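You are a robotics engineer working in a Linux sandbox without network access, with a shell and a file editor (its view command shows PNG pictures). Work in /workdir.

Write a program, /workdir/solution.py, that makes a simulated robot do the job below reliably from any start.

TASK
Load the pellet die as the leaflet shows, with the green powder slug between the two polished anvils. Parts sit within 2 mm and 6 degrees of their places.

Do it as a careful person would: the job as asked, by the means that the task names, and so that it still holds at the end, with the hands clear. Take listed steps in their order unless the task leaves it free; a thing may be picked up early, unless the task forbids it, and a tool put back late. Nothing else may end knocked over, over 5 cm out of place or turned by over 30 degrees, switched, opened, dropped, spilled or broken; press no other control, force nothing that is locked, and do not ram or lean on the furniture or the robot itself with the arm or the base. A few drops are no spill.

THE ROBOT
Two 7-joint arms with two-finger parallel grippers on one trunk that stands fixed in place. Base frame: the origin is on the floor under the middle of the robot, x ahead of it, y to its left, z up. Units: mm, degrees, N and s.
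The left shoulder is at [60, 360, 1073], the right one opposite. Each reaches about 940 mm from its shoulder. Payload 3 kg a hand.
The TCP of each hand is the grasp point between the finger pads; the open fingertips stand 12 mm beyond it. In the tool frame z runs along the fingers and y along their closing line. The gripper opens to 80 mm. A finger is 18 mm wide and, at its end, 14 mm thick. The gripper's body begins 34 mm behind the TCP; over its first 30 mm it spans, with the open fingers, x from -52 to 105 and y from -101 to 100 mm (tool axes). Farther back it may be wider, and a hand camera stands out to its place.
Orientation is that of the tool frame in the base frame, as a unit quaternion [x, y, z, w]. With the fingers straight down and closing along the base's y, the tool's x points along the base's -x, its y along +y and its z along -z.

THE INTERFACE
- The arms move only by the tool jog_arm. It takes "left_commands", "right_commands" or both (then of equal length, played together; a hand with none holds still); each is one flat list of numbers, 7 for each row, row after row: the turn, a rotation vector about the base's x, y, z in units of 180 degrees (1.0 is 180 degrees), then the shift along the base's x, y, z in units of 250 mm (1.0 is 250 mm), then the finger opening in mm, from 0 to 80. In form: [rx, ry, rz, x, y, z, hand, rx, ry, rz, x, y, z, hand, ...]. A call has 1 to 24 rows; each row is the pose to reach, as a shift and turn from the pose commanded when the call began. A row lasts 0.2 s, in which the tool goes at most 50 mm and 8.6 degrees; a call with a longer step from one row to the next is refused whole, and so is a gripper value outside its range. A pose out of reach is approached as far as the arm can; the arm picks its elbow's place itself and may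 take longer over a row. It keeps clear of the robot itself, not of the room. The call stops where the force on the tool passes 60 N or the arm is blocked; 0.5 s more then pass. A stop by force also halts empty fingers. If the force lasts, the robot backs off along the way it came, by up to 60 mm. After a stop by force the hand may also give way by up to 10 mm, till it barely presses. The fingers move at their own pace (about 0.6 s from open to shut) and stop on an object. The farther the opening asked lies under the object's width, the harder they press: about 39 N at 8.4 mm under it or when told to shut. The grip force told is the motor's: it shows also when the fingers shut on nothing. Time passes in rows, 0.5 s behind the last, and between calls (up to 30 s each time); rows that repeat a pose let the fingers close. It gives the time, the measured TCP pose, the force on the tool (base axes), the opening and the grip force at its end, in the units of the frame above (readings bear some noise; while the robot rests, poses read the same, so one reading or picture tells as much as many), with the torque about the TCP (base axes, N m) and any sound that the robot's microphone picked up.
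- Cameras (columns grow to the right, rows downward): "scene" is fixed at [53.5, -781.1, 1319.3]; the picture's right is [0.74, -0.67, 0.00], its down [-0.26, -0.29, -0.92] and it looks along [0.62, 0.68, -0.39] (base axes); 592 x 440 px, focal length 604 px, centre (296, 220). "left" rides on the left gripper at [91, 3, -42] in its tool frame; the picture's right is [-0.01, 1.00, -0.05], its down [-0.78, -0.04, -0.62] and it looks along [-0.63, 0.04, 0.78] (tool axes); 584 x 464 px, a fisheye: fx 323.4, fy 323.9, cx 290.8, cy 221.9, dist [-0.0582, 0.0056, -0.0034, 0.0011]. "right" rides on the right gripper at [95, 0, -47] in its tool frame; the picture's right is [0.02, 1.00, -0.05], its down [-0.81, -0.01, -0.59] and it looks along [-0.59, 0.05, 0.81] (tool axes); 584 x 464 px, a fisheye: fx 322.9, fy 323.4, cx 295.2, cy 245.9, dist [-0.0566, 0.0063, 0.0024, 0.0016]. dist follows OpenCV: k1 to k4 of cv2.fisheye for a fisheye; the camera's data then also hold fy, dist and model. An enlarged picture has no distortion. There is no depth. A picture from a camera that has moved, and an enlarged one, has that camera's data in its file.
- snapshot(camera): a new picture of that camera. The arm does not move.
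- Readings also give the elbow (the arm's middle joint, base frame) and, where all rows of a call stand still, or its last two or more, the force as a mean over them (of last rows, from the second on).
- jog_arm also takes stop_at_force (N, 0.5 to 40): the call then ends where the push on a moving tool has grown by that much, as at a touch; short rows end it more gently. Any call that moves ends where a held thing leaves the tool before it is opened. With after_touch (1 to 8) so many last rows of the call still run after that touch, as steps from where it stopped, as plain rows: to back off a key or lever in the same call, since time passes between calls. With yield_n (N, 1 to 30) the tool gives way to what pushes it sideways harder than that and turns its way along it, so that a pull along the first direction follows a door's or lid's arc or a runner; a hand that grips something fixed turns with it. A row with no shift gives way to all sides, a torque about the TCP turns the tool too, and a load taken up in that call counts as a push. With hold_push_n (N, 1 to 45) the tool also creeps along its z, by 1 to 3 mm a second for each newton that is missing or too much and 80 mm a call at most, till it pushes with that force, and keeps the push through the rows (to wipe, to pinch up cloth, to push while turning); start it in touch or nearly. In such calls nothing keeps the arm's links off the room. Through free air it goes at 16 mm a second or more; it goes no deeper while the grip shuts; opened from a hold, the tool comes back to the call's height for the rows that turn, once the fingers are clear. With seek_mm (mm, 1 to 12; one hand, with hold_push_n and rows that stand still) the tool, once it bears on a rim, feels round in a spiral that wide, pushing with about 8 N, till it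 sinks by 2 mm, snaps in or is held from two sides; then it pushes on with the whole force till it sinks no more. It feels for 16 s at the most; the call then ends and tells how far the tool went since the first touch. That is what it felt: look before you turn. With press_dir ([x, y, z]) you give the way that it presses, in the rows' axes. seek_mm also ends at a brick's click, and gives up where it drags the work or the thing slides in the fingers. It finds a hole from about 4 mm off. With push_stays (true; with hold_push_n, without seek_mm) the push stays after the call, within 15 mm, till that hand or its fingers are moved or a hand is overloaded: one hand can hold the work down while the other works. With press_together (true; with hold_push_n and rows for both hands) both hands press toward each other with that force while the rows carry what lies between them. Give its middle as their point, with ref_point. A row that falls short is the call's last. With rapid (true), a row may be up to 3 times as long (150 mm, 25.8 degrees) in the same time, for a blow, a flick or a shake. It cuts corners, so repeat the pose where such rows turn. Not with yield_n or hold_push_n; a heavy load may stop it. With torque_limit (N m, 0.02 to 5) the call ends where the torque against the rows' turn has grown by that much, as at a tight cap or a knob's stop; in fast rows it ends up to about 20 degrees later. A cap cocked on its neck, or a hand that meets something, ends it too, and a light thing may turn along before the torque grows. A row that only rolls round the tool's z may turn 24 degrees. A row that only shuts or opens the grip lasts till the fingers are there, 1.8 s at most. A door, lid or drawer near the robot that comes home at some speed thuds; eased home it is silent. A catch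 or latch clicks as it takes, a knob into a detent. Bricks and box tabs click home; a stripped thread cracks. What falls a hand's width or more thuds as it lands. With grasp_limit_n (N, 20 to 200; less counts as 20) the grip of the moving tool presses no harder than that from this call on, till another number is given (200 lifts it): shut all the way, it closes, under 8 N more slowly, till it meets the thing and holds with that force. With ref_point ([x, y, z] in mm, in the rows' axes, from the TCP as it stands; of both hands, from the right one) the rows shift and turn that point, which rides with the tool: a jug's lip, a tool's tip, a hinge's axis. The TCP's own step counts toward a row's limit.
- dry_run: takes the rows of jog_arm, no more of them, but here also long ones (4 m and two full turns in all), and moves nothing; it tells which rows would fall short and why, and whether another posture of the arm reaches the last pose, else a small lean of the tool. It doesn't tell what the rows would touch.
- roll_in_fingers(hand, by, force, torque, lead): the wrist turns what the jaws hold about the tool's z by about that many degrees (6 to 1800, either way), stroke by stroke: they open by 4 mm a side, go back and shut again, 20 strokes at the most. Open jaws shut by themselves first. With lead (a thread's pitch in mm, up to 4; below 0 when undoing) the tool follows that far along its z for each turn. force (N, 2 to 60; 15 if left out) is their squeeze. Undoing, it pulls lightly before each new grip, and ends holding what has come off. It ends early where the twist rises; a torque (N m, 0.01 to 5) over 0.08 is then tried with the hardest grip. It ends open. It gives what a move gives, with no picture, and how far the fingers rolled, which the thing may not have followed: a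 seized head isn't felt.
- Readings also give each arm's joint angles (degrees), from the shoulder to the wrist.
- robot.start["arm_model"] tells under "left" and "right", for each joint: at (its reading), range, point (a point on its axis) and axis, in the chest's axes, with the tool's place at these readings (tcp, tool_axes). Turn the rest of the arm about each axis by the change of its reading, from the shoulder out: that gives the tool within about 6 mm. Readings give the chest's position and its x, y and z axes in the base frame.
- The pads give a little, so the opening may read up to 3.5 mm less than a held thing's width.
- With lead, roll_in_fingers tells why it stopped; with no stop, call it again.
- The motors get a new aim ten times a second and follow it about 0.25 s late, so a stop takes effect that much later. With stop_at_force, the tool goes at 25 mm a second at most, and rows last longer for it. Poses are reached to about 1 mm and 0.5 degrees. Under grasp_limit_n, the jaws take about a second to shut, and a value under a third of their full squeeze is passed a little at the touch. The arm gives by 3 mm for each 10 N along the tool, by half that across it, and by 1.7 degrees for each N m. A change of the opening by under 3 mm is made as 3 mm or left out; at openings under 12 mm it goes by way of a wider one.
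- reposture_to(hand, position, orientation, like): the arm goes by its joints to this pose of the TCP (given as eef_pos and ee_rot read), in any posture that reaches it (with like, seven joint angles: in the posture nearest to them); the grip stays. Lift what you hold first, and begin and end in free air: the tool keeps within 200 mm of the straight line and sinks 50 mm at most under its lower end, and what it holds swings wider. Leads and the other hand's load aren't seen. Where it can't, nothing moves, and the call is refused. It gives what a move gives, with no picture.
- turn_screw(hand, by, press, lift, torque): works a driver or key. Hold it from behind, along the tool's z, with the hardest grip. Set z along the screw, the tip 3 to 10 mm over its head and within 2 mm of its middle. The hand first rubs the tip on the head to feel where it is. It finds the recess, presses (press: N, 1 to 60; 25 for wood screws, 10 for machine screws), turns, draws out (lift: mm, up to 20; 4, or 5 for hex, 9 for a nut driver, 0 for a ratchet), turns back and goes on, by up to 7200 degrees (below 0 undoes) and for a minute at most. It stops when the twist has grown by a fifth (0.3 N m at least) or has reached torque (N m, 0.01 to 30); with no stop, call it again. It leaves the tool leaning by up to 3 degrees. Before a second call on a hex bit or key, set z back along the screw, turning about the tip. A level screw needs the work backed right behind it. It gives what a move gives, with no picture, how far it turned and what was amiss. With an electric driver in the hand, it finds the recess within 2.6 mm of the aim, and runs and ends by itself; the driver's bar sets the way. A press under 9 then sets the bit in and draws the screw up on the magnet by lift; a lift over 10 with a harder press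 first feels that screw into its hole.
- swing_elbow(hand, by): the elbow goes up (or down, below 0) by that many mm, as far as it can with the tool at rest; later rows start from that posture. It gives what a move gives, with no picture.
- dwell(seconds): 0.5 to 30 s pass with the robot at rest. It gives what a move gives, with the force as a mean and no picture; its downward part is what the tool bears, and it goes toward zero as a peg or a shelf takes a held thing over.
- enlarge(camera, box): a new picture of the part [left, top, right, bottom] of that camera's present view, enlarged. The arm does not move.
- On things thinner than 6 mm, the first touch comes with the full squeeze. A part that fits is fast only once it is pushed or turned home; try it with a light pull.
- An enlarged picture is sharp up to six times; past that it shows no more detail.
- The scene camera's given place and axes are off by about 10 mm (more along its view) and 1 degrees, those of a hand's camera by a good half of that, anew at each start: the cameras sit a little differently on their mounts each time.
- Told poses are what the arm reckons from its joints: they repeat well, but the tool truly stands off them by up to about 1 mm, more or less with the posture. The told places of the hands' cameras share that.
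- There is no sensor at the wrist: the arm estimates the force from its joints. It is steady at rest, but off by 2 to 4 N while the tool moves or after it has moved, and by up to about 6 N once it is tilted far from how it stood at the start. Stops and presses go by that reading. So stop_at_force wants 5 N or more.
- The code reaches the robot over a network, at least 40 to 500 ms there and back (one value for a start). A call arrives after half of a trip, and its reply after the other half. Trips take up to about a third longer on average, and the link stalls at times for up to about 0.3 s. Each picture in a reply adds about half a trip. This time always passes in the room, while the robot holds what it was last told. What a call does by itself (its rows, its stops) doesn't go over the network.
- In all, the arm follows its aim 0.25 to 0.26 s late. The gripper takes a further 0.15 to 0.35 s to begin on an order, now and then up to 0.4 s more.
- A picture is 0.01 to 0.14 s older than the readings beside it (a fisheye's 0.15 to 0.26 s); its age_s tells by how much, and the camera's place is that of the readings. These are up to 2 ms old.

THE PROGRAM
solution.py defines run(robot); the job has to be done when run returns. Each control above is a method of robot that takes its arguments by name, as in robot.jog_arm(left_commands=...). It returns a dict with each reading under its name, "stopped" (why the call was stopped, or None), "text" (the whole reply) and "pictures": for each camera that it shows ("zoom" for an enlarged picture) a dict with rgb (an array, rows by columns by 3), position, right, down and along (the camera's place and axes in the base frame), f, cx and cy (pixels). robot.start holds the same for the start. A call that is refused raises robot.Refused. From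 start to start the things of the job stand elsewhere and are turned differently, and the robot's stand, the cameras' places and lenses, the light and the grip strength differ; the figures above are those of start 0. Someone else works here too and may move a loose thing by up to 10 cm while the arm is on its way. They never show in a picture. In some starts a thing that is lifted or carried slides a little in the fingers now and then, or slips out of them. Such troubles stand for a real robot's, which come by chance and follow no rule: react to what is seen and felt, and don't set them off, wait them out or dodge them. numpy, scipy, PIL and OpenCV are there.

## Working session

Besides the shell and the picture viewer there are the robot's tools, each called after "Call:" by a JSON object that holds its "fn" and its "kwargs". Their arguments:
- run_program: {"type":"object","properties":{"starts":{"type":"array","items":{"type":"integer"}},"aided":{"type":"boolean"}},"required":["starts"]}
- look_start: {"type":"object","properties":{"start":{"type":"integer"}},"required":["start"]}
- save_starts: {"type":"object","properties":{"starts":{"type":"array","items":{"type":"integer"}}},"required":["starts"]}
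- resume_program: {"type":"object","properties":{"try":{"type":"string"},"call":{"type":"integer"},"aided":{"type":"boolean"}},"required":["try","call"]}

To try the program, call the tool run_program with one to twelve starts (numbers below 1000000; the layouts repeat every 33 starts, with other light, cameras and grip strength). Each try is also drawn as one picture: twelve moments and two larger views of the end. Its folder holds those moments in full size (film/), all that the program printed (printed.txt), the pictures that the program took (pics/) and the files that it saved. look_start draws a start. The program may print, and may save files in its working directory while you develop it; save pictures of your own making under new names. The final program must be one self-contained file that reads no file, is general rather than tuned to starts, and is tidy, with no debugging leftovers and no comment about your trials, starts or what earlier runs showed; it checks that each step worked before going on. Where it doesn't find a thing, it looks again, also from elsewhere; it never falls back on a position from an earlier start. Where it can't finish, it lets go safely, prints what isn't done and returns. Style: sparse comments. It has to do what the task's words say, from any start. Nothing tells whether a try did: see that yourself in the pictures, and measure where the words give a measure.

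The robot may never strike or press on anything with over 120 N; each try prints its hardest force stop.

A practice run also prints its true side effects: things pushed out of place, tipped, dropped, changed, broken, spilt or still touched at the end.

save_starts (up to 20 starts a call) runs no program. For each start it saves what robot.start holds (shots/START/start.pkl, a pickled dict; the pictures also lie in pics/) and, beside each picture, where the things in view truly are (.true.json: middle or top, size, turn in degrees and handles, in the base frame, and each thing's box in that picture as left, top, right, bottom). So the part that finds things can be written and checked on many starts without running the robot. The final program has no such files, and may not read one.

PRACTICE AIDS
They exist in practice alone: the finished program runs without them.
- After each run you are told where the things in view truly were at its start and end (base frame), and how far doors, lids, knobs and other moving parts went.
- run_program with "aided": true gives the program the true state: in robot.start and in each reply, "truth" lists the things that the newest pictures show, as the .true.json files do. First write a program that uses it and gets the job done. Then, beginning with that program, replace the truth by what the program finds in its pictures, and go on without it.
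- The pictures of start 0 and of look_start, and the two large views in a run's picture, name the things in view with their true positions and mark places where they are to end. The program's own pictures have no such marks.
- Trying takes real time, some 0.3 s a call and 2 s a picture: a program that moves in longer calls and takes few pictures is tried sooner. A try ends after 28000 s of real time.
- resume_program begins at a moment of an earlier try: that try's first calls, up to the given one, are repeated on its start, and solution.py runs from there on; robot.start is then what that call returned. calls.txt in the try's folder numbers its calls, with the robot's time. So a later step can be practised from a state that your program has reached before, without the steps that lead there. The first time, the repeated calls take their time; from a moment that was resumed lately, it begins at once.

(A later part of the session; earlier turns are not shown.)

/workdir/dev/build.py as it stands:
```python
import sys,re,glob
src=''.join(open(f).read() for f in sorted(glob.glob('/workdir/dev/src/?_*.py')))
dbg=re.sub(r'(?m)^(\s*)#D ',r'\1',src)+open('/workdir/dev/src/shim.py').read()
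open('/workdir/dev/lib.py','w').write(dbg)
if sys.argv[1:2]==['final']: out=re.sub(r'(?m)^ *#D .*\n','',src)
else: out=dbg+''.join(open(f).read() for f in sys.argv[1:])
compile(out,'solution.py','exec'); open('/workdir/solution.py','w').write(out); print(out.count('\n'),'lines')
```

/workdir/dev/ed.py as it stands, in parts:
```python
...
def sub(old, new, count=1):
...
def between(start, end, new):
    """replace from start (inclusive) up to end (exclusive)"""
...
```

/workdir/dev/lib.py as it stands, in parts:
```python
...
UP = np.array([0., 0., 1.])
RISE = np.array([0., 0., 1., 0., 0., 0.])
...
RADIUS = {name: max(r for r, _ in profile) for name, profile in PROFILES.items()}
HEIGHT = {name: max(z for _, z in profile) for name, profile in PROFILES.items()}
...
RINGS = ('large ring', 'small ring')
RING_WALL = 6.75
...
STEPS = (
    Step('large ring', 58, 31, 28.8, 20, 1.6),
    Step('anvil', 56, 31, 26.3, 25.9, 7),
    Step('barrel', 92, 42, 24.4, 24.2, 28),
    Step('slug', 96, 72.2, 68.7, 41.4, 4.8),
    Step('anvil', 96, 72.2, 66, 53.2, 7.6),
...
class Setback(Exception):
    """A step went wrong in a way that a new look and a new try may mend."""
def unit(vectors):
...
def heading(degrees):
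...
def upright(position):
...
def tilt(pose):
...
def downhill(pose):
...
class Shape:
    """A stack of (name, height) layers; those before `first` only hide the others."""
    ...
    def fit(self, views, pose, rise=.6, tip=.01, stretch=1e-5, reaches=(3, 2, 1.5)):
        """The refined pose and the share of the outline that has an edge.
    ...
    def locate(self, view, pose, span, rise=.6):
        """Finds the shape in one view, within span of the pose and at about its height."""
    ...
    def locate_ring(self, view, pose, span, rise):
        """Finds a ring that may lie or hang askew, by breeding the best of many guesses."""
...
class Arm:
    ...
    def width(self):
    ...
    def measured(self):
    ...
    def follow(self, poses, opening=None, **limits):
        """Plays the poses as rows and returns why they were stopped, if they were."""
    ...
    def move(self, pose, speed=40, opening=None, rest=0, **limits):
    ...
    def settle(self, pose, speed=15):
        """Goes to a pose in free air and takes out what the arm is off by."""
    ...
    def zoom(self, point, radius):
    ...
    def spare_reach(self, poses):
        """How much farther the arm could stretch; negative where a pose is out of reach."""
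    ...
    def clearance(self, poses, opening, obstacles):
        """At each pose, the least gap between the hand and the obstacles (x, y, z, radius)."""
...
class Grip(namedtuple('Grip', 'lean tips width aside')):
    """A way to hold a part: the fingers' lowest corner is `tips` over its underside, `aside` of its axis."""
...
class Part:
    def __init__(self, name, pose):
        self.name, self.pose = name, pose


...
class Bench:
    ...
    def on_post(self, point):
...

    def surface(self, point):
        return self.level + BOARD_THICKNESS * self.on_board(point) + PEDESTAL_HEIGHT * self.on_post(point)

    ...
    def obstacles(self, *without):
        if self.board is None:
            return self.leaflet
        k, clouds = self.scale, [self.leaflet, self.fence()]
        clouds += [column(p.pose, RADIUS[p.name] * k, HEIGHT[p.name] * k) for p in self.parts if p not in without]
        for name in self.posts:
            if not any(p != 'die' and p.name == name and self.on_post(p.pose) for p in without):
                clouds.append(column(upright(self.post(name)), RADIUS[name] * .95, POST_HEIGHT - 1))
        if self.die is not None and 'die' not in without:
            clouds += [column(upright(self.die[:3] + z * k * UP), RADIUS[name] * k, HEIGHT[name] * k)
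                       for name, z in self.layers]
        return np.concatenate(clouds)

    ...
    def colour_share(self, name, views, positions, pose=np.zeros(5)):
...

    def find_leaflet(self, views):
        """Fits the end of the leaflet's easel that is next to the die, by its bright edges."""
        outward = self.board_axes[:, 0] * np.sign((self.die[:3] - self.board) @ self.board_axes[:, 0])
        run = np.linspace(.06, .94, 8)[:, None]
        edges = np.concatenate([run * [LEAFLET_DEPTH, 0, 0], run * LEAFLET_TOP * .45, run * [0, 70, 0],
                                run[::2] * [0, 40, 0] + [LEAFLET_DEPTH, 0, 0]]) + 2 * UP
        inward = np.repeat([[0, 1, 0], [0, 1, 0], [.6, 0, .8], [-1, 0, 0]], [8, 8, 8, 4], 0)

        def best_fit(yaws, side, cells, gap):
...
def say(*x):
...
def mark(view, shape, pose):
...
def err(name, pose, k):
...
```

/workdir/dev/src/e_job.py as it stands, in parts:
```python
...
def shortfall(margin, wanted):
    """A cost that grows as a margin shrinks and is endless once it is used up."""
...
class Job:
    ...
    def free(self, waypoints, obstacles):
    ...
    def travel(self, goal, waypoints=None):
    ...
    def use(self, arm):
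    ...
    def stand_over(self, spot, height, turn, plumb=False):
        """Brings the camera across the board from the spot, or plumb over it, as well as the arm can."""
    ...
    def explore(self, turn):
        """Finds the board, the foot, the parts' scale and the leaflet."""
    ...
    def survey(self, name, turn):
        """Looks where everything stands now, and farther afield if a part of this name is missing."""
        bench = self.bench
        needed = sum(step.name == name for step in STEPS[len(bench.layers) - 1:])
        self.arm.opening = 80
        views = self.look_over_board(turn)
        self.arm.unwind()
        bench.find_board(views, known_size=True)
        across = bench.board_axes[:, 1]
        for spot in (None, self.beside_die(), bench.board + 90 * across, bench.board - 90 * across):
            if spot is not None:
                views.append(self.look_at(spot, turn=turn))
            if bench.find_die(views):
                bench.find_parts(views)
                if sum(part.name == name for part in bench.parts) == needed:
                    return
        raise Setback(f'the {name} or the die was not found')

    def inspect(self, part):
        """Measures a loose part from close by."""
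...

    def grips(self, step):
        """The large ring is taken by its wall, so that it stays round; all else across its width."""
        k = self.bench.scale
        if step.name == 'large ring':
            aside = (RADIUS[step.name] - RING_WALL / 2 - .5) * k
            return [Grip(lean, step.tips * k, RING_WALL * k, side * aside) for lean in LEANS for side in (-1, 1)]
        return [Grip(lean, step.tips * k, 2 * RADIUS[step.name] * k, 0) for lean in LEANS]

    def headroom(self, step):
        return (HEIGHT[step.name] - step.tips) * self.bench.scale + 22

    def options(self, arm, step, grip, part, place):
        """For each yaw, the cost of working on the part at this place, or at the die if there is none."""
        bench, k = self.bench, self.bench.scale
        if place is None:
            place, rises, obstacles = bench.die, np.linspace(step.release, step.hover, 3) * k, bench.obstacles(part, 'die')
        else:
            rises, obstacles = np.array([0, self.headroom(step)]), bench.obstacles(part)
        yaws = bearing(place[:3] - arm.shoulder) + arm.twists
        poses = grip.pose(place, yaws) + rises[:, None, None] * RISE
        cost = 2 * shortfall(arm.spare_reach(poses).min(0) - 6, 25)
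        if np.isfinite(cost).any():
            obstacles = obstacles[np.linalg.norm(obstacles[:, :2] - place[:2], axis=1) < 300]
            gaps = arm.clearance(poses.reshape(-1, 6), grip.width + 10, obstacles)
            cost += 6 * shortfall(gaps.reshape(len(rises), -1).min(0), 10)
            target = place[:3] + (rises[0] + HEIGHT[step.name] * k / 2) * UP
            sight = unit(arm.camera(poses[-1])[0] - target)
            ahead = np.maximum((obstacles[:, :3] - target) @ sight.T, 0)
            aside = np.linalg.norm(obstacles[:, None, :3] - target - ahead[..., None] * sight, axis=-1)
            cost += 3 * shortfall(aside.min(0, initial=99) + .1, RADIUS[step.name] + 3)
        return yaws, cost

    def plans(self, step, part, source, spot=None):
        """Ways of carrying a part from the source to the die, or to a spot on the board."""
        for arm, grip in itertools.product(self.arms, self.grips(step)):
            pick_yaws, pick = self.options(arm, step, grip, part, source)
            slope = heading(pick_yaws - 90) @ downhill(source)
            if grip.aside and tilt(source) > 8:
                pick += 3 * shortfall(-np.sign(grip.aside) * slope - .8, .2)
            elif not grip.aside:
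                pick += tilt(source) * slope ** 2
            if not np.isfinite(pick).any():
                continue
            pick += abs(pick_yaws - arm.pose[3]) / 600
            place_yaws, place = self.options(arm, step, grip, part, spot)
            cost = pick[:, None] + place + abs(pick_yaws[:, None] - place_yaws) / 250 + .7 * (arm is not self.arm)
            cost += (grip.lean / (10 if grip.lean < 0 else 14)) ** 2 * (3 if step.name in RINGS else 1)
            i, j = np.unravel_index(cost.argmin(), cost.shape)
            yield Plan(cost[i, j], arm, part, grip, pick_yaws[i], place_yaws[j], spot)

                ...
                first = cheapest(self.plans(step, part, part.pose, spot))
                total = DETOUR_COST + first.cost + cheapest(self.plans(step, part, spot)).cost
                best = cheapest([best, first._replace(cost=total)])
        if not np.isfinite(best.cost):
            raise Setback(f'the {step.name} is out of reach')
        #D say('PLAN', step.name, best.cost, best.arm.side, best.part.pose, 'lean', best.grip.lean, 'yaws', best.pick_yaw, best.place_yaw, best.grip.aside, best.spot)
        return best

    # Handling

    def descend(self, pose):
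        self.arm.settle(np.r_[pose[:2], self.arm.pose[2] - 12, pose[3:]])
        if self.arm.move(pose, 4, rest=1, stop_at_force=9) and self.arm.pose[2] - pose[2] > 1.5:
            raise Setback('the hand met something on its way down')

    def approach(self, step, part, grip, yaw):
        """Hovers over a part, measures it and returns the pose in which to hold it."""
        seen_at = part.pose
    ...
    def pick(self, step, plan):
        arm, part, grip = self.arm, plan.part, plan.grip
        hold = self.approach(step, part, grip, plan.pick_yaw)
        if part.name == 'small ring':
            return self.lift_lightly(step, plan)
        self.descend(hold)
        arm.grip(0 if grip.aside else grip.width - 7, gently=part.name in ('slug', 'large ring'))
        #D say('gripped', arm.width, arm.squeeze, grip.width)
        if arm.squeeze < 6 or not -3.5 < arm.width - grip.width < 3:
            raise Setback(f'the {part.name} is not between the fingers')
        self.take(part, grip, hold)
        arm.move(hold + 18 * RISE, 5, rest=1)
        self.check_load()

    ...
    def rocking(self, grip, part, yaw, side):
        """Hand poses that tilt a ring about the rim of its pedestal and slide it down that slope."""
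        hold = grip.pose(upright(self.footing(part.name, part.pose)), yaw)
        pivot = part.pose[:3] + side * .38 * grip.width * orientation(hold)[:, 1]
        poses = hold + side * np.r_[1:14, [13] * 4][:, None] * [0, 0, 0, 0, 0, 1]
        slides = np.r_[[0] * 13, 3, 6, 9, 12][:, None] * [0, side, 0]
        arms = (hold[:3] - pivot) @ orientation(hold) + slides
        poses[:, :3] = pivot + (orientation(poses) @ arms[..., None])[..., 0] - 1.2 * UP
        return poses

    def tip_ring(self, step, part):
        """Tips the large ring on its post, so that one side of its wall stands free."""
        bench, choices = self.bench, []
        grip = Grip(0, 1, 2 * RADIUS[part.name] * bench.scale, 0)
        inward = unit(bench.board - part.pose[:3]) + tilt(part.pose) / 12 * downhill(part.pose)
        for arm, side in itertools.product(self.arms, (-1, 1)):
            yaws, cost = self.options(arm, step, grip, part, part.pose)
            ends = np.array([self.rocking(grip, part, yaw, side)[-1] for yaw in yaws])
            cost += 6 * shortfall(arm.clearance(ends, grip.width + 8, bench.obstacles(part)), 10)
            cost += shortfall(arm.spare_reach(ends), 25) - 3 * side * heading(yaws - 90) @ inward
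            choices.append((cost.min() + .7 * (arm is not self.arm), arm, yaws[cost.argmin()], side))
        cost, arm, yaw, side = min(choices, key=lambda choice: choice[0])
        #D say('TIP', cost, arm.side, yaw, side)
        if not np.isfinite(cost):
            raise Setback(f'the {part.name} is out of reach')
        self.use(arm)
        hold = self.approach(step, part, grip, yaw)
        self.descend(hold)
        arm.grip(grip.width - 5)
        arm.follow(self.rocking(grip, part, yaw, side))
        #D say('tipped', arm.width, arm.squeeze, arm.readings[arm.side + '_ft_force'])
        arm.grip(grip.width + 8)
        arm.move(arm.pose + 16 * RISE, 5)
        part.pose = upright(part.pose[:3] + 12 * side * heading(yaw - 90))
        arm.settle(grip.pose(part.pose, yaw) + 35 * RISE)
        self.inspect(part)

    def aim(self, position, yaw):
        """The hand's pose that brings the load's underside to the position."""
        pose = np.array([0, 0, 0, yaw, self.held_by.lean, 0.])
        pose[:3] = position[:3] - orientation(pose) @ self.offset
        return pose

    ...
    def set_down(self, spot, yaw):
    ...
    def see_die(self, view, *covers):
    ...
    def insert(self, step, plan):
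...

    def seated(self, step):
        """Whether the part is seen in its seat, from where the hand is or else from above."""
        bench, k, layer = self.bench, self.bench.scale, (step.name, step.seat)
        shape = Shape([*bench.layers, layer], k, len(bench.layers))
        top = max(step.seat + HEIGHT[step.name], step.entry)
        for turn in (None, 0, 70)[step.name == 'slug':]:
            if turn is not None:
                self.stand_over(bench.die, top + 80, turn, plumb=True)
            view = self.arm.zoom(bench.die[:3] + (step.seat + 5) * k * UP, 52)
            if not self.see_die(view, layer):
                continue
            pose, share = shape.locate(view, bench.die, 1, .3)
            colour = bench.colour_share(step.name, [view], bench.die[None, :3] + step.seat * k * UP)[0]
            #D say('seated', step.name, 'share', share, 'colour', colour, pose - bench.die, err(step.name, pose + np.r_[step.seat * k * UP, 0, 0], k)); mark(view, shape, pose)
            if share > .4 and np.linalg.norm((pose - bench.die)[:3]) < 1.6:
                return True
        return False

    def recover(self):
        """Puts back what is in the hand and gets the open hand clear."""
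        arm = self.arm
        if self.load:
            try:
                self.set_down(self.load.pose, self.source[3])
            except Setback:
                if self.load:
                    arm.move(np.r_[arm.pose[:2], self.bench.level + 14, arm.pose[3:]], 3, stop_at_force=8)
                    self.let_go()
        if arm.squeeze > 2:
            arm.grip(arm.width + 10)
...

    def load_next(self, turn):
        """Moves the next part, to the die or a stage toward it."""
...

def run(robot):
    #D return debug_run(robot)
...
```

```bash
cd /workdir/dev; python3 - <<'E'
from ed import *
between("    def grips(self, step):","    def headroom",'''    def grips(self, step, part):
        """The large ring is taken by its wall, so that it stays round; all else across its width."""
        k = self.bench.scale
        if step.name == 'large ring':
            aside = (RADIUS[step.name] - RING_WALL / 2 - .5) * k
            return [Grip(lean, max(.3, step.tips - .6 * part.misses - abs(lean) / 6) * k, RING_WALL * k, side * aside)
                    for lean in LEANS for side in (-1, 1)]
        return [Grip(lean, step.tips * k, 2 * RADIUS[step.name] * k, 0) for lean in LEANS]

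''')
sub("itertools.product(self.arms, self.grips(step))","itertools.product(self.arms, self.grips(step, part))")
sub("self.name, self.pose = name, pose","self.name, self.pose, self.misses = name, pose, 0")
sub("""            raise Setback(f'the {part.name} is not between the fingers')""","""            part.misses += 1
            raise Setback(f'the {part.name} is not between the fingers')""")
sub("gently=part.name in ('slug', 'large ring'))","gently=part.name == 'slug')")
sub("* (3 if step.name in RINGS else 1)","* (5 if step.name in RINGS else 1)")
sub("""            rises, obstacles = np.array([0, self.headroom(step)]), bench.obstacles(part)
""","""            rises = np.array([0, self.headroom(step)])
            obstacles = bench.obstacles(part, *['die'] * bench.on_die(place))
""")
sub("""    def surface(self, point):""","""    def on_die(self, point):
        return bool(np.linalg.norm(point[:2] - self.die[:2]) < RADIUS['foot'] * self.scale)

    def surface(self, point):""")
sub("- 1.2 * UP\n","- 2 * UP\n")
between("    def tip_ring(self, step, part):","    def aim(self",'''    def tip_ring(self, step, part):
        """Tips the large ring on its post, so that one side of its wall stands free."""
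        bench = self.bench
        grip = Grip(0, 1, 2 * RADIUS[part.name] * bench.scale, 0)
        inward = unit(bench.board - part.pose[:3]) + tilt(part.pose) / 12 * downhill(part.pose)

        def costs(arm, side):
            yaws, cost = self.options(arm, step, grip, part, part.pose)
            ends = np.array([self.rocking(grip, part, yaw, side)[-1] for yaw in yaws])
            cost += 6 * shortfall(arm.clearance(ends, grip.width + 8, bench.obstacles(part)), 10)
            return yaws, cost + shortfall(arm.spare_reach(ends), 25) - 3 * side * heading(yaws - 90) @ inward
        arm, side, yaw = self.choose(part.name, (-1, 1), costs)
        self.descend(self.approach(step, part, grip, yaw))
        arm.grip(grip.width - 5)
        poses = self.rocking(grip, part, yaw, side)
        if 'left the tool' in (arm.follow(poses) or ''):
            arm.follow(poses[abs(poses[:, 5]) > abs(arm.pose[5]) - 1])
        #D say('tipped', arm.width, arm.squeeze, arm.readings[arm.side + '_ft_force'])
        arm.grip(grip.width + 8)
        arm.move(arm.pose + 16 * RISE, 5)
        part.pose = upright(part.pose[:3] + 8 * side * heading(yaw - 90))
        arm.settle(grip.pose(part.pose, yaw) + 35 * RISE)
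        self.inspect(part)

''')
sub("""    # Handling
""",'''    def choose(self, name, variants, costs):
        """Readies the arm with the cheapest of all variants and yaws, and returns the three."""
        choices = []
        for arm, variant in itertools.product(self.arms, variants):
            yaws, cost = costs(arm, variant)
            choices.append((cost.min() + .7 * (arm is not self.arm), arm, variant, yaws[cost.argmin()]))
        cost, arm, variant, yaw = min(choices, key=lambda choice: choice[0])
        #D say('TIP', name, cost, arm.side, yaw, variant)
        if not np.isfinite(cost):
            raise Setback(f'the {name} is out of reach')
        self.use(arm)
        return arm, variant, yaw

    # Handling
''')
between("    def seated(self, step):","    def recover(self):",'''    def stroke_down(self, step, ring):
        """Frees the small ring where it has jammed on the plunger, with a finger on its high side."""
        die, k = self.bench.die, self.bench.scale

        def costs(arm, grip):
            yaws, cost = self.options(arm, step, grip, None, None)
            return yaws, cost + 6 * (heading(yaws) @ downhill(ring)) ** 2 + (grip.lean / 10) ** 2
        grips = [Grip(lean, HEIGHT[step.name] * k, 2 * RADIUS['plunger'] * k + 3.5, 0) for lean in LEANS]
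        arm, grip, yaw = self.choose(step.name, grips, costs)
        arm.opening = round(grip.width)
        top, bottom = (grip.pose(die, yaw) + height * k * RISE for height in (step.hover, step.seat + 4))
        self.travel(top)
        why = arm.move(bottom, 2.5, stop_at_force=12)
        #D say('STROKE', why, arm.measured() - bottom)
        arm.move(top, 8, opening=45)

    def seated(self, step, view):
        bench, k, layer = self.bench, self.bench.scale, (step.name, step.seat)
        if not self.see_die(view, layer):
            return False
        shape = Shape([*bench.layers, layer], k, len(bench.layers))
        pose, share = shape.locate(view, bench.die, 1, .3)
        colour = bench.colour_share(step.name, [view], bench.die[None, :3] + step.seat * k * UP)[0]
        #D say('seated', step.name, 'share', share, 'colour', colour, pose - bench.die, err(step.name, pose + np.r_[step.seat * k * UP, 0, 0], k)); mark(view, shape, pose)
        return share > (.45 if step.name == 'slug' else .6) and colour > .2 and np.linalg.norm((pose - bench.die)[:3]) < 1.6

    def confirm(self, step, turns=(None, 0, 50, -50)):
        """Whether the part is seen in its seat, from where the hand is or else from other sides."""
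        bench, k = self.bench, self.bench.scale
        top = max(step.seat + HEIGHT[step.name], step.entry)
        for turn in turns:
            if turn is not None:
                self.stand_over(bench.die, top + 80, turn, plumb=step.name == 'slug')
            elif step.name == 'slug':
                continue
            middle = bench.die[:3] + (step.seat + top) / 2 * k * UP
            view = self.arm.zoom(middle, 56)
            if self.seated(step, view):
                return True
            if step.name in RINGS:
                ring, share = bench.find_on_shaft(step, view)
                #D say('ASKEW', ring - bench.die, share, err(step.name, ring, k))
                if share > .5 and step.name == 'small ring':
                    self.stroke_down(step, ring)
                elif share > .5:
                    bench.parts.append(Part(step.name, ring))
                    break
        return False

''')
sub("""    def find_leaflet(self, views):""",'''    def find_on_shaft(self, step, view):
        """Finds a ring anywhere between the top of its shaft and its seat."""
        shape = self.shape(step.name)
        heights = np.arange(step.entry - 4, step.seat, -9) * self.scale
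        return max((shape.locate_ring(view, upright(self.die[:3] + z * UP), 12, 7) for z in heights), key=lambda fit: fit[1])

    def find_leaflet(self, views):''')
sub("""            if not any(p != 'die' and p.name == name and self.on_post(p.pose) for p in without):""",
"""            if not any(isinstance(p, Part) and p.name == name and self.on_post(p.pose) for p in without):""")
sub("""                if sum(part.name == name for part in bench.parts) == needed:
                    return
        raise Setback(f'the {name} or the die was not found')
""","""                if sum(part.name == name for part in bench.parts) == needed:
                    return True
        return False
""")
between("    def load_next(self, turn):","def run(robot):",'''    def advance(self, step, turn):
        """Moves the step's part to the die or a stage toward it, and tells whether it is in its seat."""
        if self.bench.die is None:
            self.explore(turn)
        if not self.survey(step.name, turn):
            if self.confirm(step, (turn, turn + 50)):
                return True
            raise Setback(f'the {step.name} or the die was not found')
        for part in self.bench.parts:
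            if part.name == 'large ring' and self.bench.on_post(part.pose) and tilt(part.pose) < 12:
                self.tip_ring(step, part)
                if tilt(part.pose) < 12:
                    return False
        plan = self.plan(step)
        self.use(plan.arm)
        self.pick(step, plan)
        if plan.spot is not None:
            self.set_down(plan.spot, plan.place_yaw)
            return False
        self.insert(step, plan)
        return self.confirm(step)

    def complete(self, step):
        for turn in (0, 0, 0, 25, -25, 0, 45, -45) * 3:
            try:
                if self.advance(step, turn):
                    self.bench.layers.append((step.name, step.seat))
                    return True
            except (Setback, self.robot.Refused) as trouble:
                print(f'Trying again: {trouble}.')
                #D say('SETBACK', trouble)
                self.recover()
        return False

    def run(self):
        left = [step.name for step in itertools.dropwhile(self.complete, STEPS)]
        print(f'Not put in: {", ".join(left)}.' if left else 'The die is loaded.')
        try:
            self.travel(self.arm.rest)
        except Setback as trouble:
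            print(f'The hand may not be clear: {trouble}.')


''')
E
python3 build.py
```

```text
1454 lines
```

Call:
{"fn": "run_program", "kwargs": {"starts": [0,7,13,25,23,32], "aided": true}}

```text
start 0: the program ran to its end; ended at 858 s after 555 calls; force stops 0; side effects: die seal is still touched; picture: runs/034_start0/film.png
truly, at the start (base frame, mm): die foot middle [674.0, -72.0, 864.0], turned -161.0 degrees; large seal ring middle [661.0, 263.0, 869.0], turned -4.0 degrees; polished anvil middle [629.0, 105.0, 866.0], turned -113.0 degrees; die barrel middle [762.0, 256.0, 881.0], turned 99.0 degrees; green powder slug middle [667.0, 59.0, 864.0], turned -169.0 degrees; polished anvil middle [728.0, 99.0, 866.0], turned -60.0 degrees; long plunger middle [716.0, 31.0, 882.0], turned -51.0 degrees; small seal ring middle [658.0, 180.0, 869.0], turned -7.0 degrees; die leaflet middle [686.0, -392.0, 982.0], turned -90.0 degrees; die parts board middle [700.0, 147.0, 860.0], turned -92.0 degrees; balance power switch middle [907.0, 251.0, 895.0], turned to -7.0 degrees (shut -7.0, open 7.0); balance tare button middle [909.0, 122.0, 896.0], slid to -0.0 (shut 0.0, open 3.0); chalk suspension tube middle [875.0, -228.0, 902.0], turned -90.0 degrees; chalk suspension tube middle [876.0, -305.0, 902.0], turned -90.0 degrees; hot plate stirrer speed dial middle [896.0, -123.0, 902.0], turned to 101.3 degrees (shut 0.0, open 240.0)
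truly, at the end (base frame, mm): die foot middle [674.0, -72.0, 864.0], turned -161.0 degrees; large seal ring middle [360.0, 356.0, 1194.0], turned 0.0 degrees; polished anvil middle [634.0, 100.0, 866.0], turned -114.0 degrees; die barrel middle [767.0, 251.0, 881.0], turned 99.0 degrees; green powder slug middle [673.0, 52.0, 864.0], turned -170.0 degrees; polished anvil middle [734.0, 94.0, 866.0], turned -60.0 degrees; long plunger middle [721.0, 25.0, 882.0], turned -51.0 degrees; small seal ring middle [668.0, 167.0, 869.0], turned -5.0 degrees; die leaflet middle [686.0, -392.0, 982.0], turned -90.0 degrees
truly, parts that move: balance power switch turns from -7 (shut) to 7 (open) degrees: -7 at the start, -7 to -7 on the way, -7 at the end; balance tare button slides from 0 (shut) to 3 (open) mm: -0 at the start, -0 to -0 on the way, -0 at the end; hot plate stirrer speed dial turns from 0 (shut) to 240 (open) degrees: 101.3 at the start, 101.3 to 101.3 on the way, 101.3 at the end; hot plate stirrer heat dial turns from 0 (shut) to 240 (open) degrees: 200.2 at the start, 200.2 to 200.2 on the way, 200.2 at the end; hot plate stirrer power switch turns from -7 (shut) to 7 (open) degrees: -7 at the start, -7 to -7 on the way, -7 at the end; balance pan slides from -1 (shut) to 6 (open) mm: -0 at the start, -0 to -0 on the way, -0 at the end; main bench first top drawer slides from 0 (shut) to 370 (open) mm: 0 at the start, 0 to 0 on the way, 0 at the end
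Trying again: the large ring is not where it was seen.
Trying again: the large ring or the die was not found.
Trying again: the large ring or the die was not found.
Trying again: the large ring or the die was not found.
Trying again: the large ring or the die was not found.
Trying again: the large ring or the die was not found.
Trying again: the large ring or the die was not found.
Trying again: the large ring or the die was not found.
Trying again: the large ring or the die was not found.
Trying again: the large ring or the die was not found.
Trying again: the large ring or the die was not found.
Trying again: the large ring or the die was not found.
Trying again: the large ring or the die was not found.
Trying again: the large ring or the die was not found.
Trying again: the large ring or the die was not found.
Trying again: the large ring or the die was not found.
Trying again: the large ring or the die was not found.
Trying again: the large ring or the die was not found.
Trying again: the large ring or the die was not found.
Trying again: the large ring or the die was not found.
Trying again: the large ring or the die was not found.
Not put in: large ring, anvil, barrel, slug, anvil, plunger, small ring.

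start 7: the program ran to its end; ended at 778 s after 570 calls; force stops 0; side effects: none; picture: runs/034_start7/film.png
truly, at the start (base frame, mm): die foot middle [740.0, -5.0, 874.0], turned 79.0 degrees; large seal ring middle [757.0, 339.0, 881.0], turned 168.0 degrees; polished anvil middle [723.0, 167.0, 878.0], turned -103.0 degrees; die barrel middle [829.0, 342.0, 893.0], turned -18.0 degrees; green powder slug middle [720.0, 93.0, 876.0], turned 24.0 degrees; polished anvil middle [809.0, 149.0, 878.0], turned -62.0 degrees; long plunger middle [807.0, 108.0, 894.0], turned 166.0 degrees; small seal ring middle [743.0, 255.0, 881.0], turned 171.0 degrees; die parts board middle [778.0, 217.0, 871.0], turned -99.0 degrees; balance power switch middle [947.0, 358.0, 910.0], turned to -7.0 degrees (shut -7.0, open 7.0); balance tare button middle [964.0, 216.0, 911.0], slid to -0.0 (shut 0.0, open 3.0); die leaflet middle [820.0, -295.0, 992.0], turned -86.0 degrees; hot plate stirrer heat dial middle [973.0, 75.0, 912.0], turned to 63.9 degrees (shut 0.0, open 240.0); glass rod middle [918.0, 51.0, 863.0], turned -84.0 degrees
truly, at the end (base frame, mm): die foot middle [737.0, -17.0, 874.0], turned 75.0 degrees; large seal ring middle [738.0, 52.0, 872.0], turned -114.0 degrees; polished anvil middle [743.0, 128.0, 878.0], turned -103.0 degrees; die barrel middle [848.0, 303.0, 893.0], turned -18.0 degrees; green powder slug middle [740.0, 53.0, 876.0], turned 24.0 degrees; polished anvil middle [829.0, 109.0, 878.0], turned -62.0 degrees; long plunger middle [826.0, 68.0, 894.0], turned 165.0 degrees; small seal ring middle [765.0, 212.0, 881.0], turned 172.0 degrees
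truly, parts that move: balance power switch turns from -7 (shut) to 7 (open) degrees: -7 at the start, -7 to -7 on the way, -7 at the end; balance tare button slides from 0 (shut) to 3 (open) mm: -0 at the start, -0 to -0 on the way, -0 at the end; hot plate stirrer heat dial turns from 0 (shut) to 240 (open) degrees: 63.9 at the start, 63.9 to 63.9 on the way, 63.9 at the end; hot plate stirrer power switch turns from -7 (shut) to 7 (open) degrees: -7 at the start, -7 to -7 on the way, -7 at the end; balance pan slides from -1 (shut) to 6 (open) mm: 0 at the start, 0 to 0 on the way, 0 at the end; hot plate stirrer speed dial turns from 0 (shut) to 240 (open) degrees: 93.3 at the start, 93.3 to 93.3 on the way, 93.3 at the end; main bench first top drawer slides from 0 (shut) to 370 (open) mm: 0 at the start, 0 to 0 on the way, 0 at the end
Trying again: the large ring or the die was not found.
Trying again: the large ring or the die was not found.
Trying again: the large ring or the die was not found.
Trying again: the large ring or the die was not found.
Trying again: the large ring or the die was not found.
Trying again: the large ring or the die was not found.
Trying again: the large ring or the die was not found.
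Trying again: the large ring or the die was not found.
Trying again: the large ring or the die was not found.
Trying again: the large ring or the die was not found.
Trying again: the large ring or the die was not found.
Trying again: the large ring or the die was not found.
Trying again: the large ring or the die was not found.
Trying again: the large ring or the die was not found.
Trying again: the large ring or the die was not found.
Trying again: the large ring or the die was not found.
Trying again: the large ring or the die was not found.
Not put in: large ring, anvil, barrel, slug, anvil, plunger, small ring.

start 13: the program ran to its end; ended at 503 s after 310 calls; force stops 0; side effects: none; picture: runs/034_start13/film.png
truly, at the start (base frame, mm): die foot middle [826.0, -149.0, 865.0], turned 118.0 degrees; large seal ring middle [711.0, 148.0, 869.0], turned -157.0 degrees; polished anvil middle [739.0, 32.0, 867.0], turned -38.0 degrees; die barrel middle [785.0, 173.0, 883.0], turned 17.0 degrees; green powder slug middle [789.0, 16.0, 865.0], turned 81.0 degrees; polished anvil middle [742.0, -92.0, 867.0], turned 13.0 degrees; long plunger middle [801.0, -65.0, 884.0], turned -168.0 degrees; small seal ring middle [724.0, 71.0, 869.0], turned 3.0 degrees; die leaflet middle [826.0, -424.0, 982.0], turned -85.0 degrees; die parts board middle [767.0, 49.0, 860.0], turned -80.0 degrees
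truly, at the end (base frame, mm): die foot middle [827.0, -149.0, 865.0], turned 118.0 degrees; large seal ring middle [835.0, -144.0, 872.0], turned -117.0 degrees; polished anvil middle [835.0, -145.0, 910.0], turned -36.0 degrees; die barrel middle [835.0, -145.0, 898.0], turned 15.0 degrees; green powder slug middle [835.0, -145.0, 896.0], turned 38.0 degrees; polished anvil middle [835.0, -145.0, 883.0], turned 15.0 degrees; long plunger middle [835.0, -145.0, 942.0], turned -174.0 degrees; small seal ring middle [835.0, -145.0, 924.0], turned -26.0 degrees
truly, parts that move: balance tare button slides from 0 (shut) to 3 (open) mm: -0 at the start, -0 to -0 on the way, -0 at the end; hot plate stirrer heat dial turns from 0 (shut) to 240 (open) degrees: 112.9 at the start, 112.9 to 112.9 on the way, 112.9 at the end; hot plate stirrer power switch turns from -7 (shut) to 7 (open) degrees: -7 at the start, -7 to -7 on the way, -7 at the end; balance power switch turns from -7 (shut) to 7 (open) degrees: -7 at the start, -7 to -7 on the way, -7 at the end; hot plate stirrer speed dial turns from 0 (shut) to 240 (open) degrees: 170.7 at the start, 170.7 to 170.7 on the way, 170.7 at the end; main bench first top drawer slides from 0 (shut) to 370 (open) mm: 0 at the start, 0 to 0 on the way, 0 at the end
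The die is loaded.

start 25: the program ran to its end; ended at 443 s after 261 calls; force stops 0; side effects: none; picture: runs/034_start25/film.png
truly, at the start (base frame, mm): die foot middle [748.0, -158.0, 868.0], turned -2.0 degrees; large seal ring middle [687.0, 171.0, 874.0], turned -165.0 degrees; polished anvil middle [713.0, 27.0, 871.0], turned -33.0 degrees; die barrel middle [752.0, 190.0, 886.0], turned 40.0 degrees; green powder slug middle [797.0, 58.0, 869.0], turned -159.0 degrees; polished anvil middle [738.0, -38.0, 871.0], turned 63.0 degrees; long plunger middle [823.0, 2.0, 887.0], turned -122.0 degrees; small seal ring middle [712.0, 92.0, 874.0], turned -163.0 degrees; die parts board middle [759.0, 74.0, 864.0], turned -73.0 degrees; balance power switch middle [966.0, 202.0, 903.0], turned to -7.0 degrees (shut -7.0, open 7.0); balance tare button middle [974.0, 62.0, 904.0], slid to -0.0 (shut 0.0, open 3.0); die leaflet middle [801.0, -456.0, 986.0], turned -91.0 degrees
truly, at the end (base frame, mm): die foot middle [748.0, -158.0, 868.0], turned -2.0 degrees; large seal ring middle [748.0, -167.0, 874.0], turned 134.0 degrees; die barrel middle [748.0, -167.0, 899.0], turned 42.0 degrees; polished anvil middle [748.0, -167.0, 911.0], turned 61.0 degrees; long plunger middle [748.0, -167.0, 941.0], turned -140.0 degrees; small seal ring middle [748.0, -166.0, 923.0], turned -162.0 degrees
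truly, parts that move: balance power switch turns from -7 (shut) to 7 (open) degrees: -7 at the start, -7 to -7 on the way, -7 at the end; balance tare button slides from 0 (shut) to 3 (open) mm: -0 at the start, -0 to -0 on the way, -0 at the end; hot plate stirrer heat dial turns from 0 (shut) to 240 (open) degrees: 91.3 at the start, 91.3 to 91.3 on the way, 91.3 at the end; hot plate stirrer power switch turns from -7 (shut) to 7 (open) degrees: -7 at the start, -7 to -7 on the way, -7 at the end; hot plate stirrer speed dial turns from 0 (shut) to 240 (open) degrees: 105.1 at the start, 105.1 to 105.1 on the way, 105.1 at the end; balance pan slides from -1 (shut) to 6 (open) mm: 0 at the start, 0 to 0 on the way, 0 at the end; main bench first top drawer slides from 0 (shut) to 370 (open) mm: 0 at the start, 0 to 0 on the way, 0 at the end
The die is loaded.

start 23: the program ran to its end; ended at 630 s after 420 calls; force stops 0; side effects: none; picture: runs/034_start23/film.png
truly, at the start (base frame, mm): die foot middle [767.0, -125.0, 858.0], turned 119.0 degrees; large seal ring middle [734.0, 231.0, 863.0], turned -8.0 degrees; polished anvil middle [813.0, 92.0, 860.0], turned 119.0 degrees; die barrel middle [796.0, 226.0, 877.0], turned 26.0 degrees; green powder slug middle [743.0, 55.0, 858.0], turned 148.0 degrees; polished anvil middle [779.0, 17.0, 860.0], turned -59.0 degrees; long plunger middle [844.0, 33.0, 878.0], turned -164.0 degrees; small seal ring middle [748.0, 148.0, 863.0], turned 173.0 degrees; die leaflet middle [833.0, -401.0, 975.0], turned -89.0 degrees; die parts board middle [793.0, 123.0, 853.0], turned -81.0 degrees
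truly, at the end (base frame, mm): die foot middle [767.0, -125.0, 858.0], turned 119.0 degrees; large seal ring middle [775.0, -120.0, 865.0], turned -158.0 degrees; die barrel middle [774.0, -120.0, 892.0], turned 28.0 degrees; long plunger middle [774.0, -120.0, 939.0], turned -166.0 degrees; small seal ring middle [774.0, -120.0, 919.0], turned 177.0 degrees
truly, parts that move: balance tare button slides from 0 (shut) to 3 (open) mm: -0 at the start, -0 to -0 on the way, -0 at the end; hot plate stirrer heat dial turns from 0 (shut) to 240 (open) degrees: 128.4 at the start, 128.4 to 128.4 on the way, 128.4 at the end; balance power switch turns from -7 (shut) to 7 (open) degrees: -7 at the start, -7 to -7 on the way, -7 at the end; hot plate stirrer power switch turns from -7 (shut) to 7 (open) degrees: -7 at the start, -7 to -7 on the way, -7 at the end; balance pan slides from -1 (shut) to 6 (open) mm: 0 at the start, 0 to 0 on the way, 0 at the end; hot plate stirrer speed dial turns from 0 (shut) to 240 (open) degrees: 38.7 at the start, 38.7 to 38.7 on the way, 38.7 at the end; main bench first top drawer slides from 0 (shut) to 370 (open) mm: 0 at the start, 0 to 0 on the way, 0 at the end
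Trying again: the anvil is not between the fingers.
Trying again: the slug slipped out of the fingers.
The die is loaded.

start 32: the program ran to its end; ended at 553 s after 366 calls; force stops 0; side effects: none; picture: runs/034_start32/film.png
truly, at the start (base frame, mm): die foot middle [799.0, -72.0, 874.0], turned 177.0 degrees; large seal ring middle [764.0, 287.0, 879.0], turned 11.0 degrees; polished anvil middle [757.0, 154.0, 877.0], turned 43.0 degrees; die barrel middle [827.0, 286.0, 893.0], turned 89.0 degrees; green powder slug middle [737.0, 52.0, 874.0], turned -32.0 degrees; polished anvil middle [813.0, 121.0, 877.0], turned -167.0 degrees; long plunger middle [835.0, 46.0, 895.0], turned 102.0 degrees; small seal ring middle [758.0, 205.0, 879.0], turned -2.0 degrees; die leaflet middle [851.0, -352.0, 990.0], turned -82.0 degrees; die parts board middle [794.0, 170.0, 869.0], turned -95.0 degrees
truly, at the end (base frame, mm): die foot middle [799.0, -71.0, 874.0], turned 177.0 degrees; large seal ring middle [800.0, -62.0, 882.0], turned 17.0 degrees; die barrel middle [800.0, -62.0, 910.0], turned 88.0 degrees; long plunger middle [800.0, -62.0, 958.0], turned 111.0 degrees; small seal ring middle [800.0, -62.0, 938.0], turned 1.0 degrees
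truly, parts that move: balance tare button slides from 0 (shut) to 3 (open) mm: -0 at the start, -0 to -0 on the way, -0 at the end; hot plate stirrer heat dial turns from 0 (shut) to 240 (open) degrees: 124.4 at the start, 124.4 to 124.4 on the way, 124.4 at the end; balance power switch turns from -7 (shut) to 7 (open) degrees: -7 at the start, -7 to -7 on the way, -7 at the end; hot plate stirrer power switch turns from -7 (shut) to 7 (open) degrees: -7 at the start, -7 to -7 on the way, -7 at the end; hot plate stirrer speed dial turns from 0 (shut) to 240 (open) degrees: 56.1 at the start, 56.1 to 56.1 on the way, 56.1 at the end; balance pan slides from -1 (shut) to 6 (open) mm: -0 at the start, -0 to -0 on the way, -0 at the end; main bench first top drawer slides from 0 (shut) to 370 (open) mm: 0 at the start, 0 to 0 on the way, 0 at the end
Trying again: the large ring lies otherwise than it seemed.
Trying again: the anvil is not where it was seen.
Trying again: the small ring slipped out of the fingers.
The die is loaded.
```

```bash
cd /workdir; python3 dev/sum.py 34; grep -h -E "tipped|gripped .* (6|7)\.[0-9]+$" runs/034_*/out.txt | cut -c1-150
```

```text
== 034_start0 858 #165 cpu 147.4 | Not put in: large ring, anvil, barrel, slug, anvil, plunger, small rin
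    T T T T {#25 inspect 0.03 -12.6 38.9 -27.2} [#25 SETBA the large ring is not where it was seen] {#31 seated 0.27 53.4 25.4 -80.7} [#31 ASKEW [10.5 7.0 26.3 26.9 14.0] 0.188 ERR[62.1 32.4] {#32 seated 0.24 32.5 45.2 -80.8} [#32 ASKEW [4.2 4.9 33.1 -3.5 8.2] 0.173 ERR[34.4 49.4 -] [#32 SETBA the large ring or the die was not found] {#38 seated 0.26 43.6 38.8 -80.8} [#38 ASKEW [-0.8 12.7 33.9 -5.6 -0.8] 0.125 ERR[40.2 52.] {#39 seated 0.26 4.6 -59.9 -79.6} [#39 ASKEW [15.9 -8.3 31.6 33.4 -21.0] 0.214 ERR[21.6 -6] [#39 SETBA the large ring or the die was not found] {#45 seated 0.26 3.6 -58.8 -80.5} [#45 ASKEW [-5.0 10.0 31.5 31.2 21.0] 0.168 ERR[1.3 -48.] {#46 seated 0.28 46.6 -35.5 -80.6} [#46
== 034_start13 502 #65 cpu 33.13 | The die is loaded.
    T la/l0/9> [#16 STOP the force on the tool changed ] la/r0/3 U an/r32/12 [#28 gap 0.8] ba/l-8/13> ba/r-15/8 sl/r-15/4 an/r-15/3 pl/r-15/3 sm/r-15/13....^ {#63 seated 0.29 -2.1 2.6 -39.2} [#63 ASKEW [0.4 -0.6 110.7 -19.7 -8.0] 0.884 ERR[0.1 -0.] T [#63 STOP the force on the tool changed ] [#63 STROK stopped in row 15 (right hand): the force on ] {#64 seated 0.24 -3.4 -0.3 -39.4} [#64 ASKEW [5.8 0.6 101.4 -8.7 -4.0] 0.579 ERR[5.6 1.5 -] T [#64 STOP the force on the tool changed ] [#64 STROK stopped in row 15 (right hand): the force on ]
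== 034_start23 630 #87 cpu 34.25 | The die is loaded.
    T T T T la/l0/11> [#28 STOP the force on the tool changed ] la/r10/6 an/r-8/1 [#41 SETBA the anvil is not between the fingers] an/l25/6 U U ba/l25/4 sl/r-8/1 {#58 load 0.24 5.5 -28.8 90.3} [#58 SETBA the slug slipped out of the fingers] U sl/r0/1 an/l25/6 U pl/l25/4 sm/l0/9>...^ sm/r10/4.^
== 034_start25 443 #58 cpu 22.33 | The die is loaded.
    T la/l0/7> {#16 load 0.77 0.0 -0.7 -2.2} [#16 STOP the force on the tool changed ] la/r0/2 {#21 load 0.54 6.8 -3.6 -8.6} an/r0/0 ba/l25/5 sl/l25/4 an/r0/1 U pl/r18/2 sm/r0/1...^
== 034_start32 553 #73 cpu 30.07 | The die is loaded.
    T {#12 inspect 0.68 3.5 -2.7 -3.5} [#12 SETBA the large ring lies otherwise than it seemed] T {#15 inspect 0.71 2.9 -2.1 -3.1} la/l0/16> la/r-8/7 an/l18/4 {#28 inspect 0 50.7 -31.8 -1.4} [#28 SETBA the anvil is not where it was seen] U an/l18/4 ba/l25/4 sl/r-8/2 an/l18/4 pl/l25/4 sm/l0/9>.....:..^...^ sm/r10/4.^ [#67 SETBA the small ring slipped out of the fingers] sm/r10/3.^
== 034_start7 778 #164 cpu 137.6 | Not put in: large ring, anvil, barrel, slug, anvil, plunger, small rin
    T T {#16 inspect 0.59 -0.9 -1.2 2.2} T T T T la/l0/5> [#36 STOP the force on the tool changed ] la/l0/1 {#42 seated 0.30 0.9 -1.9 -35.4} [#42 ASKEW [5.5 -6.4 33.2 24.2 31.6] 0.363 ERR[6.4 -7.7 ] {#43 seated 0.26 42.9 9.0 -77.3} [#43 ASKEW [1.5 13.6 33.9 -16.4 3.3] 0.118 ERR[42.0 23.9] {#44 seated 0.24 39.2 28.5 -77.9} [#44 ASKEW [7.4 -12.8 28.5 1.2 5.1] 0.105 ERR[44.3 14.3 ] {#45 seated 0.28 40.7 -14.9 -78.3} [#45 ASKEW [6.1 12.0 31.3 11.4 -10.4] 0.133 ERR[45.3 -1.] {#51 seated 0.28 64.6 7.7 -77.3} [#51 ASKEW [5.2 9.7 30.5 28.7 -19.2] 0.186 ERR[68.0 18.0] {#52 seated 0.23 39.2 52.3 -77.3} [#52 ASKEW [4.5 4.1 32.5 -6.6 3.5] 0.155 ERR[41.3 56.6 -] [#52 SETBA the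 large ring or the die was not 
60 #12 tipped 41.00 0.200 [-0.200 1.600 0.500]
87 #16 tipped 40.60 0.100 [0.800 1.800 2.30]
114 #20 tipped 44.50 14.60 [-3.90 5.30 7.70]
139 #24 tipped 40.60 0.000 [-0.600 1.600 3.50]
65 #12 tipped 44.80 30.50 [-4.20 4.60 6.20]
85 #14 gripped 6.70 66.30 6.62
138 #19 gripped 6.70 65.90 6.62
56 #12 tipped 42.30 0.100 [-0.200 -0.200 0.700]
82 #16 tipped 45.10 0.000 [-0.700 0.400 1.600]
108 #20 tipped 43.80 0.000 [0.200 3.10 3.10]
137 #24 tipped 47.50 34.60 [2.40 4.50 5.70]
150 #26 gripped 6.90 61.30 6.86
200 #31 gripped 7.00 61.40 6.86
68 #12 tipped 43.50 27.60 [-5.20 5.10 6.50]
85 #14 gripped 6.20 55.80 6.27
133 #19 gripped 6.80 55.90 6.27
71 #15 tipped 47.20 5.60 [5.40 5.00 5.90]
85 #17 gripped 7.20 34.70 7.19
132 #22 gripped 7.60 35.30 7.19
58 #12 tipped 39.50 0.400 [-1.400 1.500 -0.400]
83 #16 tipped 39.50 0.100 [-0.200 4.00 9.00]
107 #20 tipped 44.00 21.60 [-0.200 3.90 7.30]
134 #24 tipped 44.20 26.50 [-1.200 5.30 6.20]
160 #28 tipped 44.20 26.50 [-2.10 5.10 5.40]
186 #32 tipped 40.00 0.000 [-1.100 2.00 -0.700]
199 #34 gripped 6.70 54.00 6.37
228 #39 gripped 6.20 53.80 6.37
```

```bash
cd /workdir; grep -v -E "weigh|find|leaflet|route|board|settle" runs/034_start7/out.txt | head -48 | cut -c1-175; python3 dev/see.py 5 0.5 034_start0:21,24,25,26 034_start7:16,21,25,34,36,39,40,41,42,43,48
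```

```text
10 #-1 mount left [-9.2 -1.3 -0.9 0.3 -0.3 0.1] 0.912
36 #9 foot [747.2 -7.7 860.6 -0.0 0.0] 0.876 0.944 ERR[-0.8 -1.2 1.3] level 870 0.950
43 #11 TIP large ring -2.97 left 197.0 -1
48 #12 inspect large ring [756.8 337.9 879.6 -0.1 0.1] share 0.777 moved [0.9 0.6 1.0] ERR[-0.2 -1.1 1.0] yaw 168
56 #12 STOP stopped in row 10 (left hand): the held thing left the tool; the comma [757.7 335.1 894.9 197.3 0.1 -9.8] aim [761.2 323.5 891.5 197.0 0.0 -13.0] [-0.500 2.20 -0.4
58 #12 tipped 39.50 0.400 [-1.400 1.500 -0.400]
62 #13 inspect large ring [757.6 338.4 880.2 2.3 0.3] share 0.776 moved [-1.5 8.2 0.5] ERR[-0.4 -0.7 0.5] tilt 2 yaw 170
70 #15 TIP large ring -3.53 left 197.1 -1
74 #16 inspect large ring [757.2 337.9 881.9 2.8 -1.8] share 0.594 moved [0.5 -0.5 1.7] ERR[-0.9 -1.2 2.2] tilt 2 yaw 170
83 #16 tipped 39.50 0.100 [-0.200 4.00 9.00]
87 #17 inspect large ring [763.4 319.5 881.4 4.8 -0.7] share 0.845 moved [3.9 -10.8 -0.5] ERR[0.3 -1.7 0.7] tilt 5 yaw 172
94 #19 TIP large ring -4.08 left 195.6 -1
99 #20 inspect large ring [763.2 320.0 881.1 4.9 -0.6] share 0.828 moved [0.9 0.5 -0.3] ERR[0.2 -1.2 0.5] tilt 5 yaw 172
107 #20 tipped 44.00 21.60 [-0.200 3.90 7.30]
114 #21 inspect large ring [768.0 310.4 881.1 4.7 -1.5] share 0.847 moved [2.6 -1.9 -0.0] ERR[-0.1 -0.8 0.4] tilt 5 yaw 173
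120 #23 TIP large ring -3.85 left 202.8 -1
125 #24 inspect large ring [768.2 310.0 881.0 4.7 -1.5] share 0.887 moved [1.2 0.6 -0.1] ERR[0.1 -1.2 0.3] tilt 5 yaw 173
134 #24 tipped 44.20 26.50 [-1.200 5.30 6.20]
138 #25 inspect large ring [774.0 301.1 880.8 4.3 -0.7] share 0.848 moved [2.7 -1.5 -0.2] ERR[-0.0 -1.1 0.2] tilt 4 yaw 171
146 #27 TIP large ring -3.84 left 202.2 -1
151 #28 inspect large ring [774.0 301.6 881.1 4.3 -0.7] share 0.824 moved [1.0 0.6 0.3] ERR[-0.1 -0.5 0.5] tilt 4 yaw 171
160 #28 tipped 44.20 26.50 [-2.10 5.10 5.40]
164 #29 inspect large ring [777.8 290.7 882.6 8.4 -0.6] share 0.859 moved [0.8 -3.6 1.4] ERR[-0.2 -0.7 0.9] tilt 9 yaw 173
173 #31 TIP large ring -4.83 left 201.4 -1
177 #32 inspect large ring [777.5 290.9 882.0 8.4 -0.5] share 0.876 moved [0.7 0.2 -0.6] ERR[-0.6 -0.4 0.3] tilt 9 yaw 173
186 #32 tipped 40.00 0.000 [-1.100 2.00 -0.700]
190 #33 inspect large ring [782.4 277.2 879.0 22.7 5.6] share 0.924 moved [2.1 -6.3 -3.0] ERR[-0.3 -0.7 1.2] tilt 23 yaw 180
190 #33 PLAN large ring 5.18 left [782.4 277.2 879.0 22.7 5.6] lean 0 yaws 200.4 211.3 19.00 [822.1 204.1 870.6 0.0 0.0]
194 #34 inspect large ring [782.6 277.4 878.9 22.7 5.6] share 0.935 moved [0.1 0.2 -0.1] ERR[-0.2 -0.5 1.1] tilt 23 yaw 180
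199 #34 gripped 6.70 54.00 6.37
201 #35 load large ring share 0.804 True moved [-0.5 3.4 -0.1 22.8 5.7] 6.70 54.10 ERR[0.1 -0.2 0.7] tilt 24 yaw -180
204 #36 load large ring share 0.913 True moved [-0.8 0.5 0.3 21.9 10.0] 6.40 53.70 ERR[0.2 -0.4 0.4] tilt 24 yaw -169
208 #36 STOP stopped in row 12 (left hand): the force on the tool changed by as muc [812.6 218.8 900.1 211.1 -0.3 0.1] aim [812.3 220.3 884.1 211.3 0.0 0.0] [0.700 1.800 -1.90
212 #36 touched down [0.4 -0.4 -1.1 0.2 0.1 0.1] [0.500 -1.300 4.90]
220 #38 PLAN large ring 0.785 left [819.1 206.1 870.6 0.0 0.0] lean 0 yaws 219.4 146.0 19.00 None
224 #39 inspect large ring [821.0 206.9 870.9 -0.2 0.2] share 0.919 moved [1.8 0.9 0.3] ERR[-0.0 -1.1 1.2] yaw -170
228 #39 gripped 6.20 53.80 6.37
230 #40 load large ring share 0.926 True moved [0.3 0.1 -0.2 -0.1 0.1] 6.20 53.80 ERR[0.4 -1.1 0.9] yaw -170
236 #41 load large ring share 0.810 True moved [-0.0 0.2 0.3 0.1 0.2] 6.20 53.80 ERR[-0.2 -0.9 1.4] yaw 117
236 #41 die [746.8 -17.1 860.6] share 0.921 moved [0.6 1.6 0.0] ERR[-0.1 -0.2 1.3]
240 #41 lowered None [-0.6 0.5 0.6 0.5 0.3 -0.2] [-2.00 2.90 2.60] 6.20 54.10
244 #42 die [744.7 -19.4 860.4] share 0.824 moved [-2.1 -2.3 -0.3] ERR[-0.2 -0.3 1.0]
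244 #42 seated large ring share 0.302 colour 0.250 [1.2 -1.5 -0.0 0.0 -0.0] ERR[0.9 -1.9 -35.4] yaw 116
244 #42 ASKEW [5.5 -6.4 33.2 24.2 31.6] 0.363 ERR[6.4 -7.7 -21.6] yaw 116
248 #43 die [744.4 -19.4 860.4] share 0.899 moved [-0.3 0.0 0.1] ERR[-0.4 -0.3 1.1]
248 #43 seated large ring share 0.266 colour 0.117 [2.5 -0.6 0.0 -0.0 0.0] ERR[42.9 9.0 -77.3] yaw 131
248 #43 ASKEW [1.5 13.6 33.9 -16.4 3.3] 0.118 ERR[42.0 23.9 -62.4] yaw 131
253 #44 die [744.7 -19.8 859.9] share 0.837 moved [0.3 -0.5 -0.6] ERR[-0.1 -0.7 0.5]
15
```

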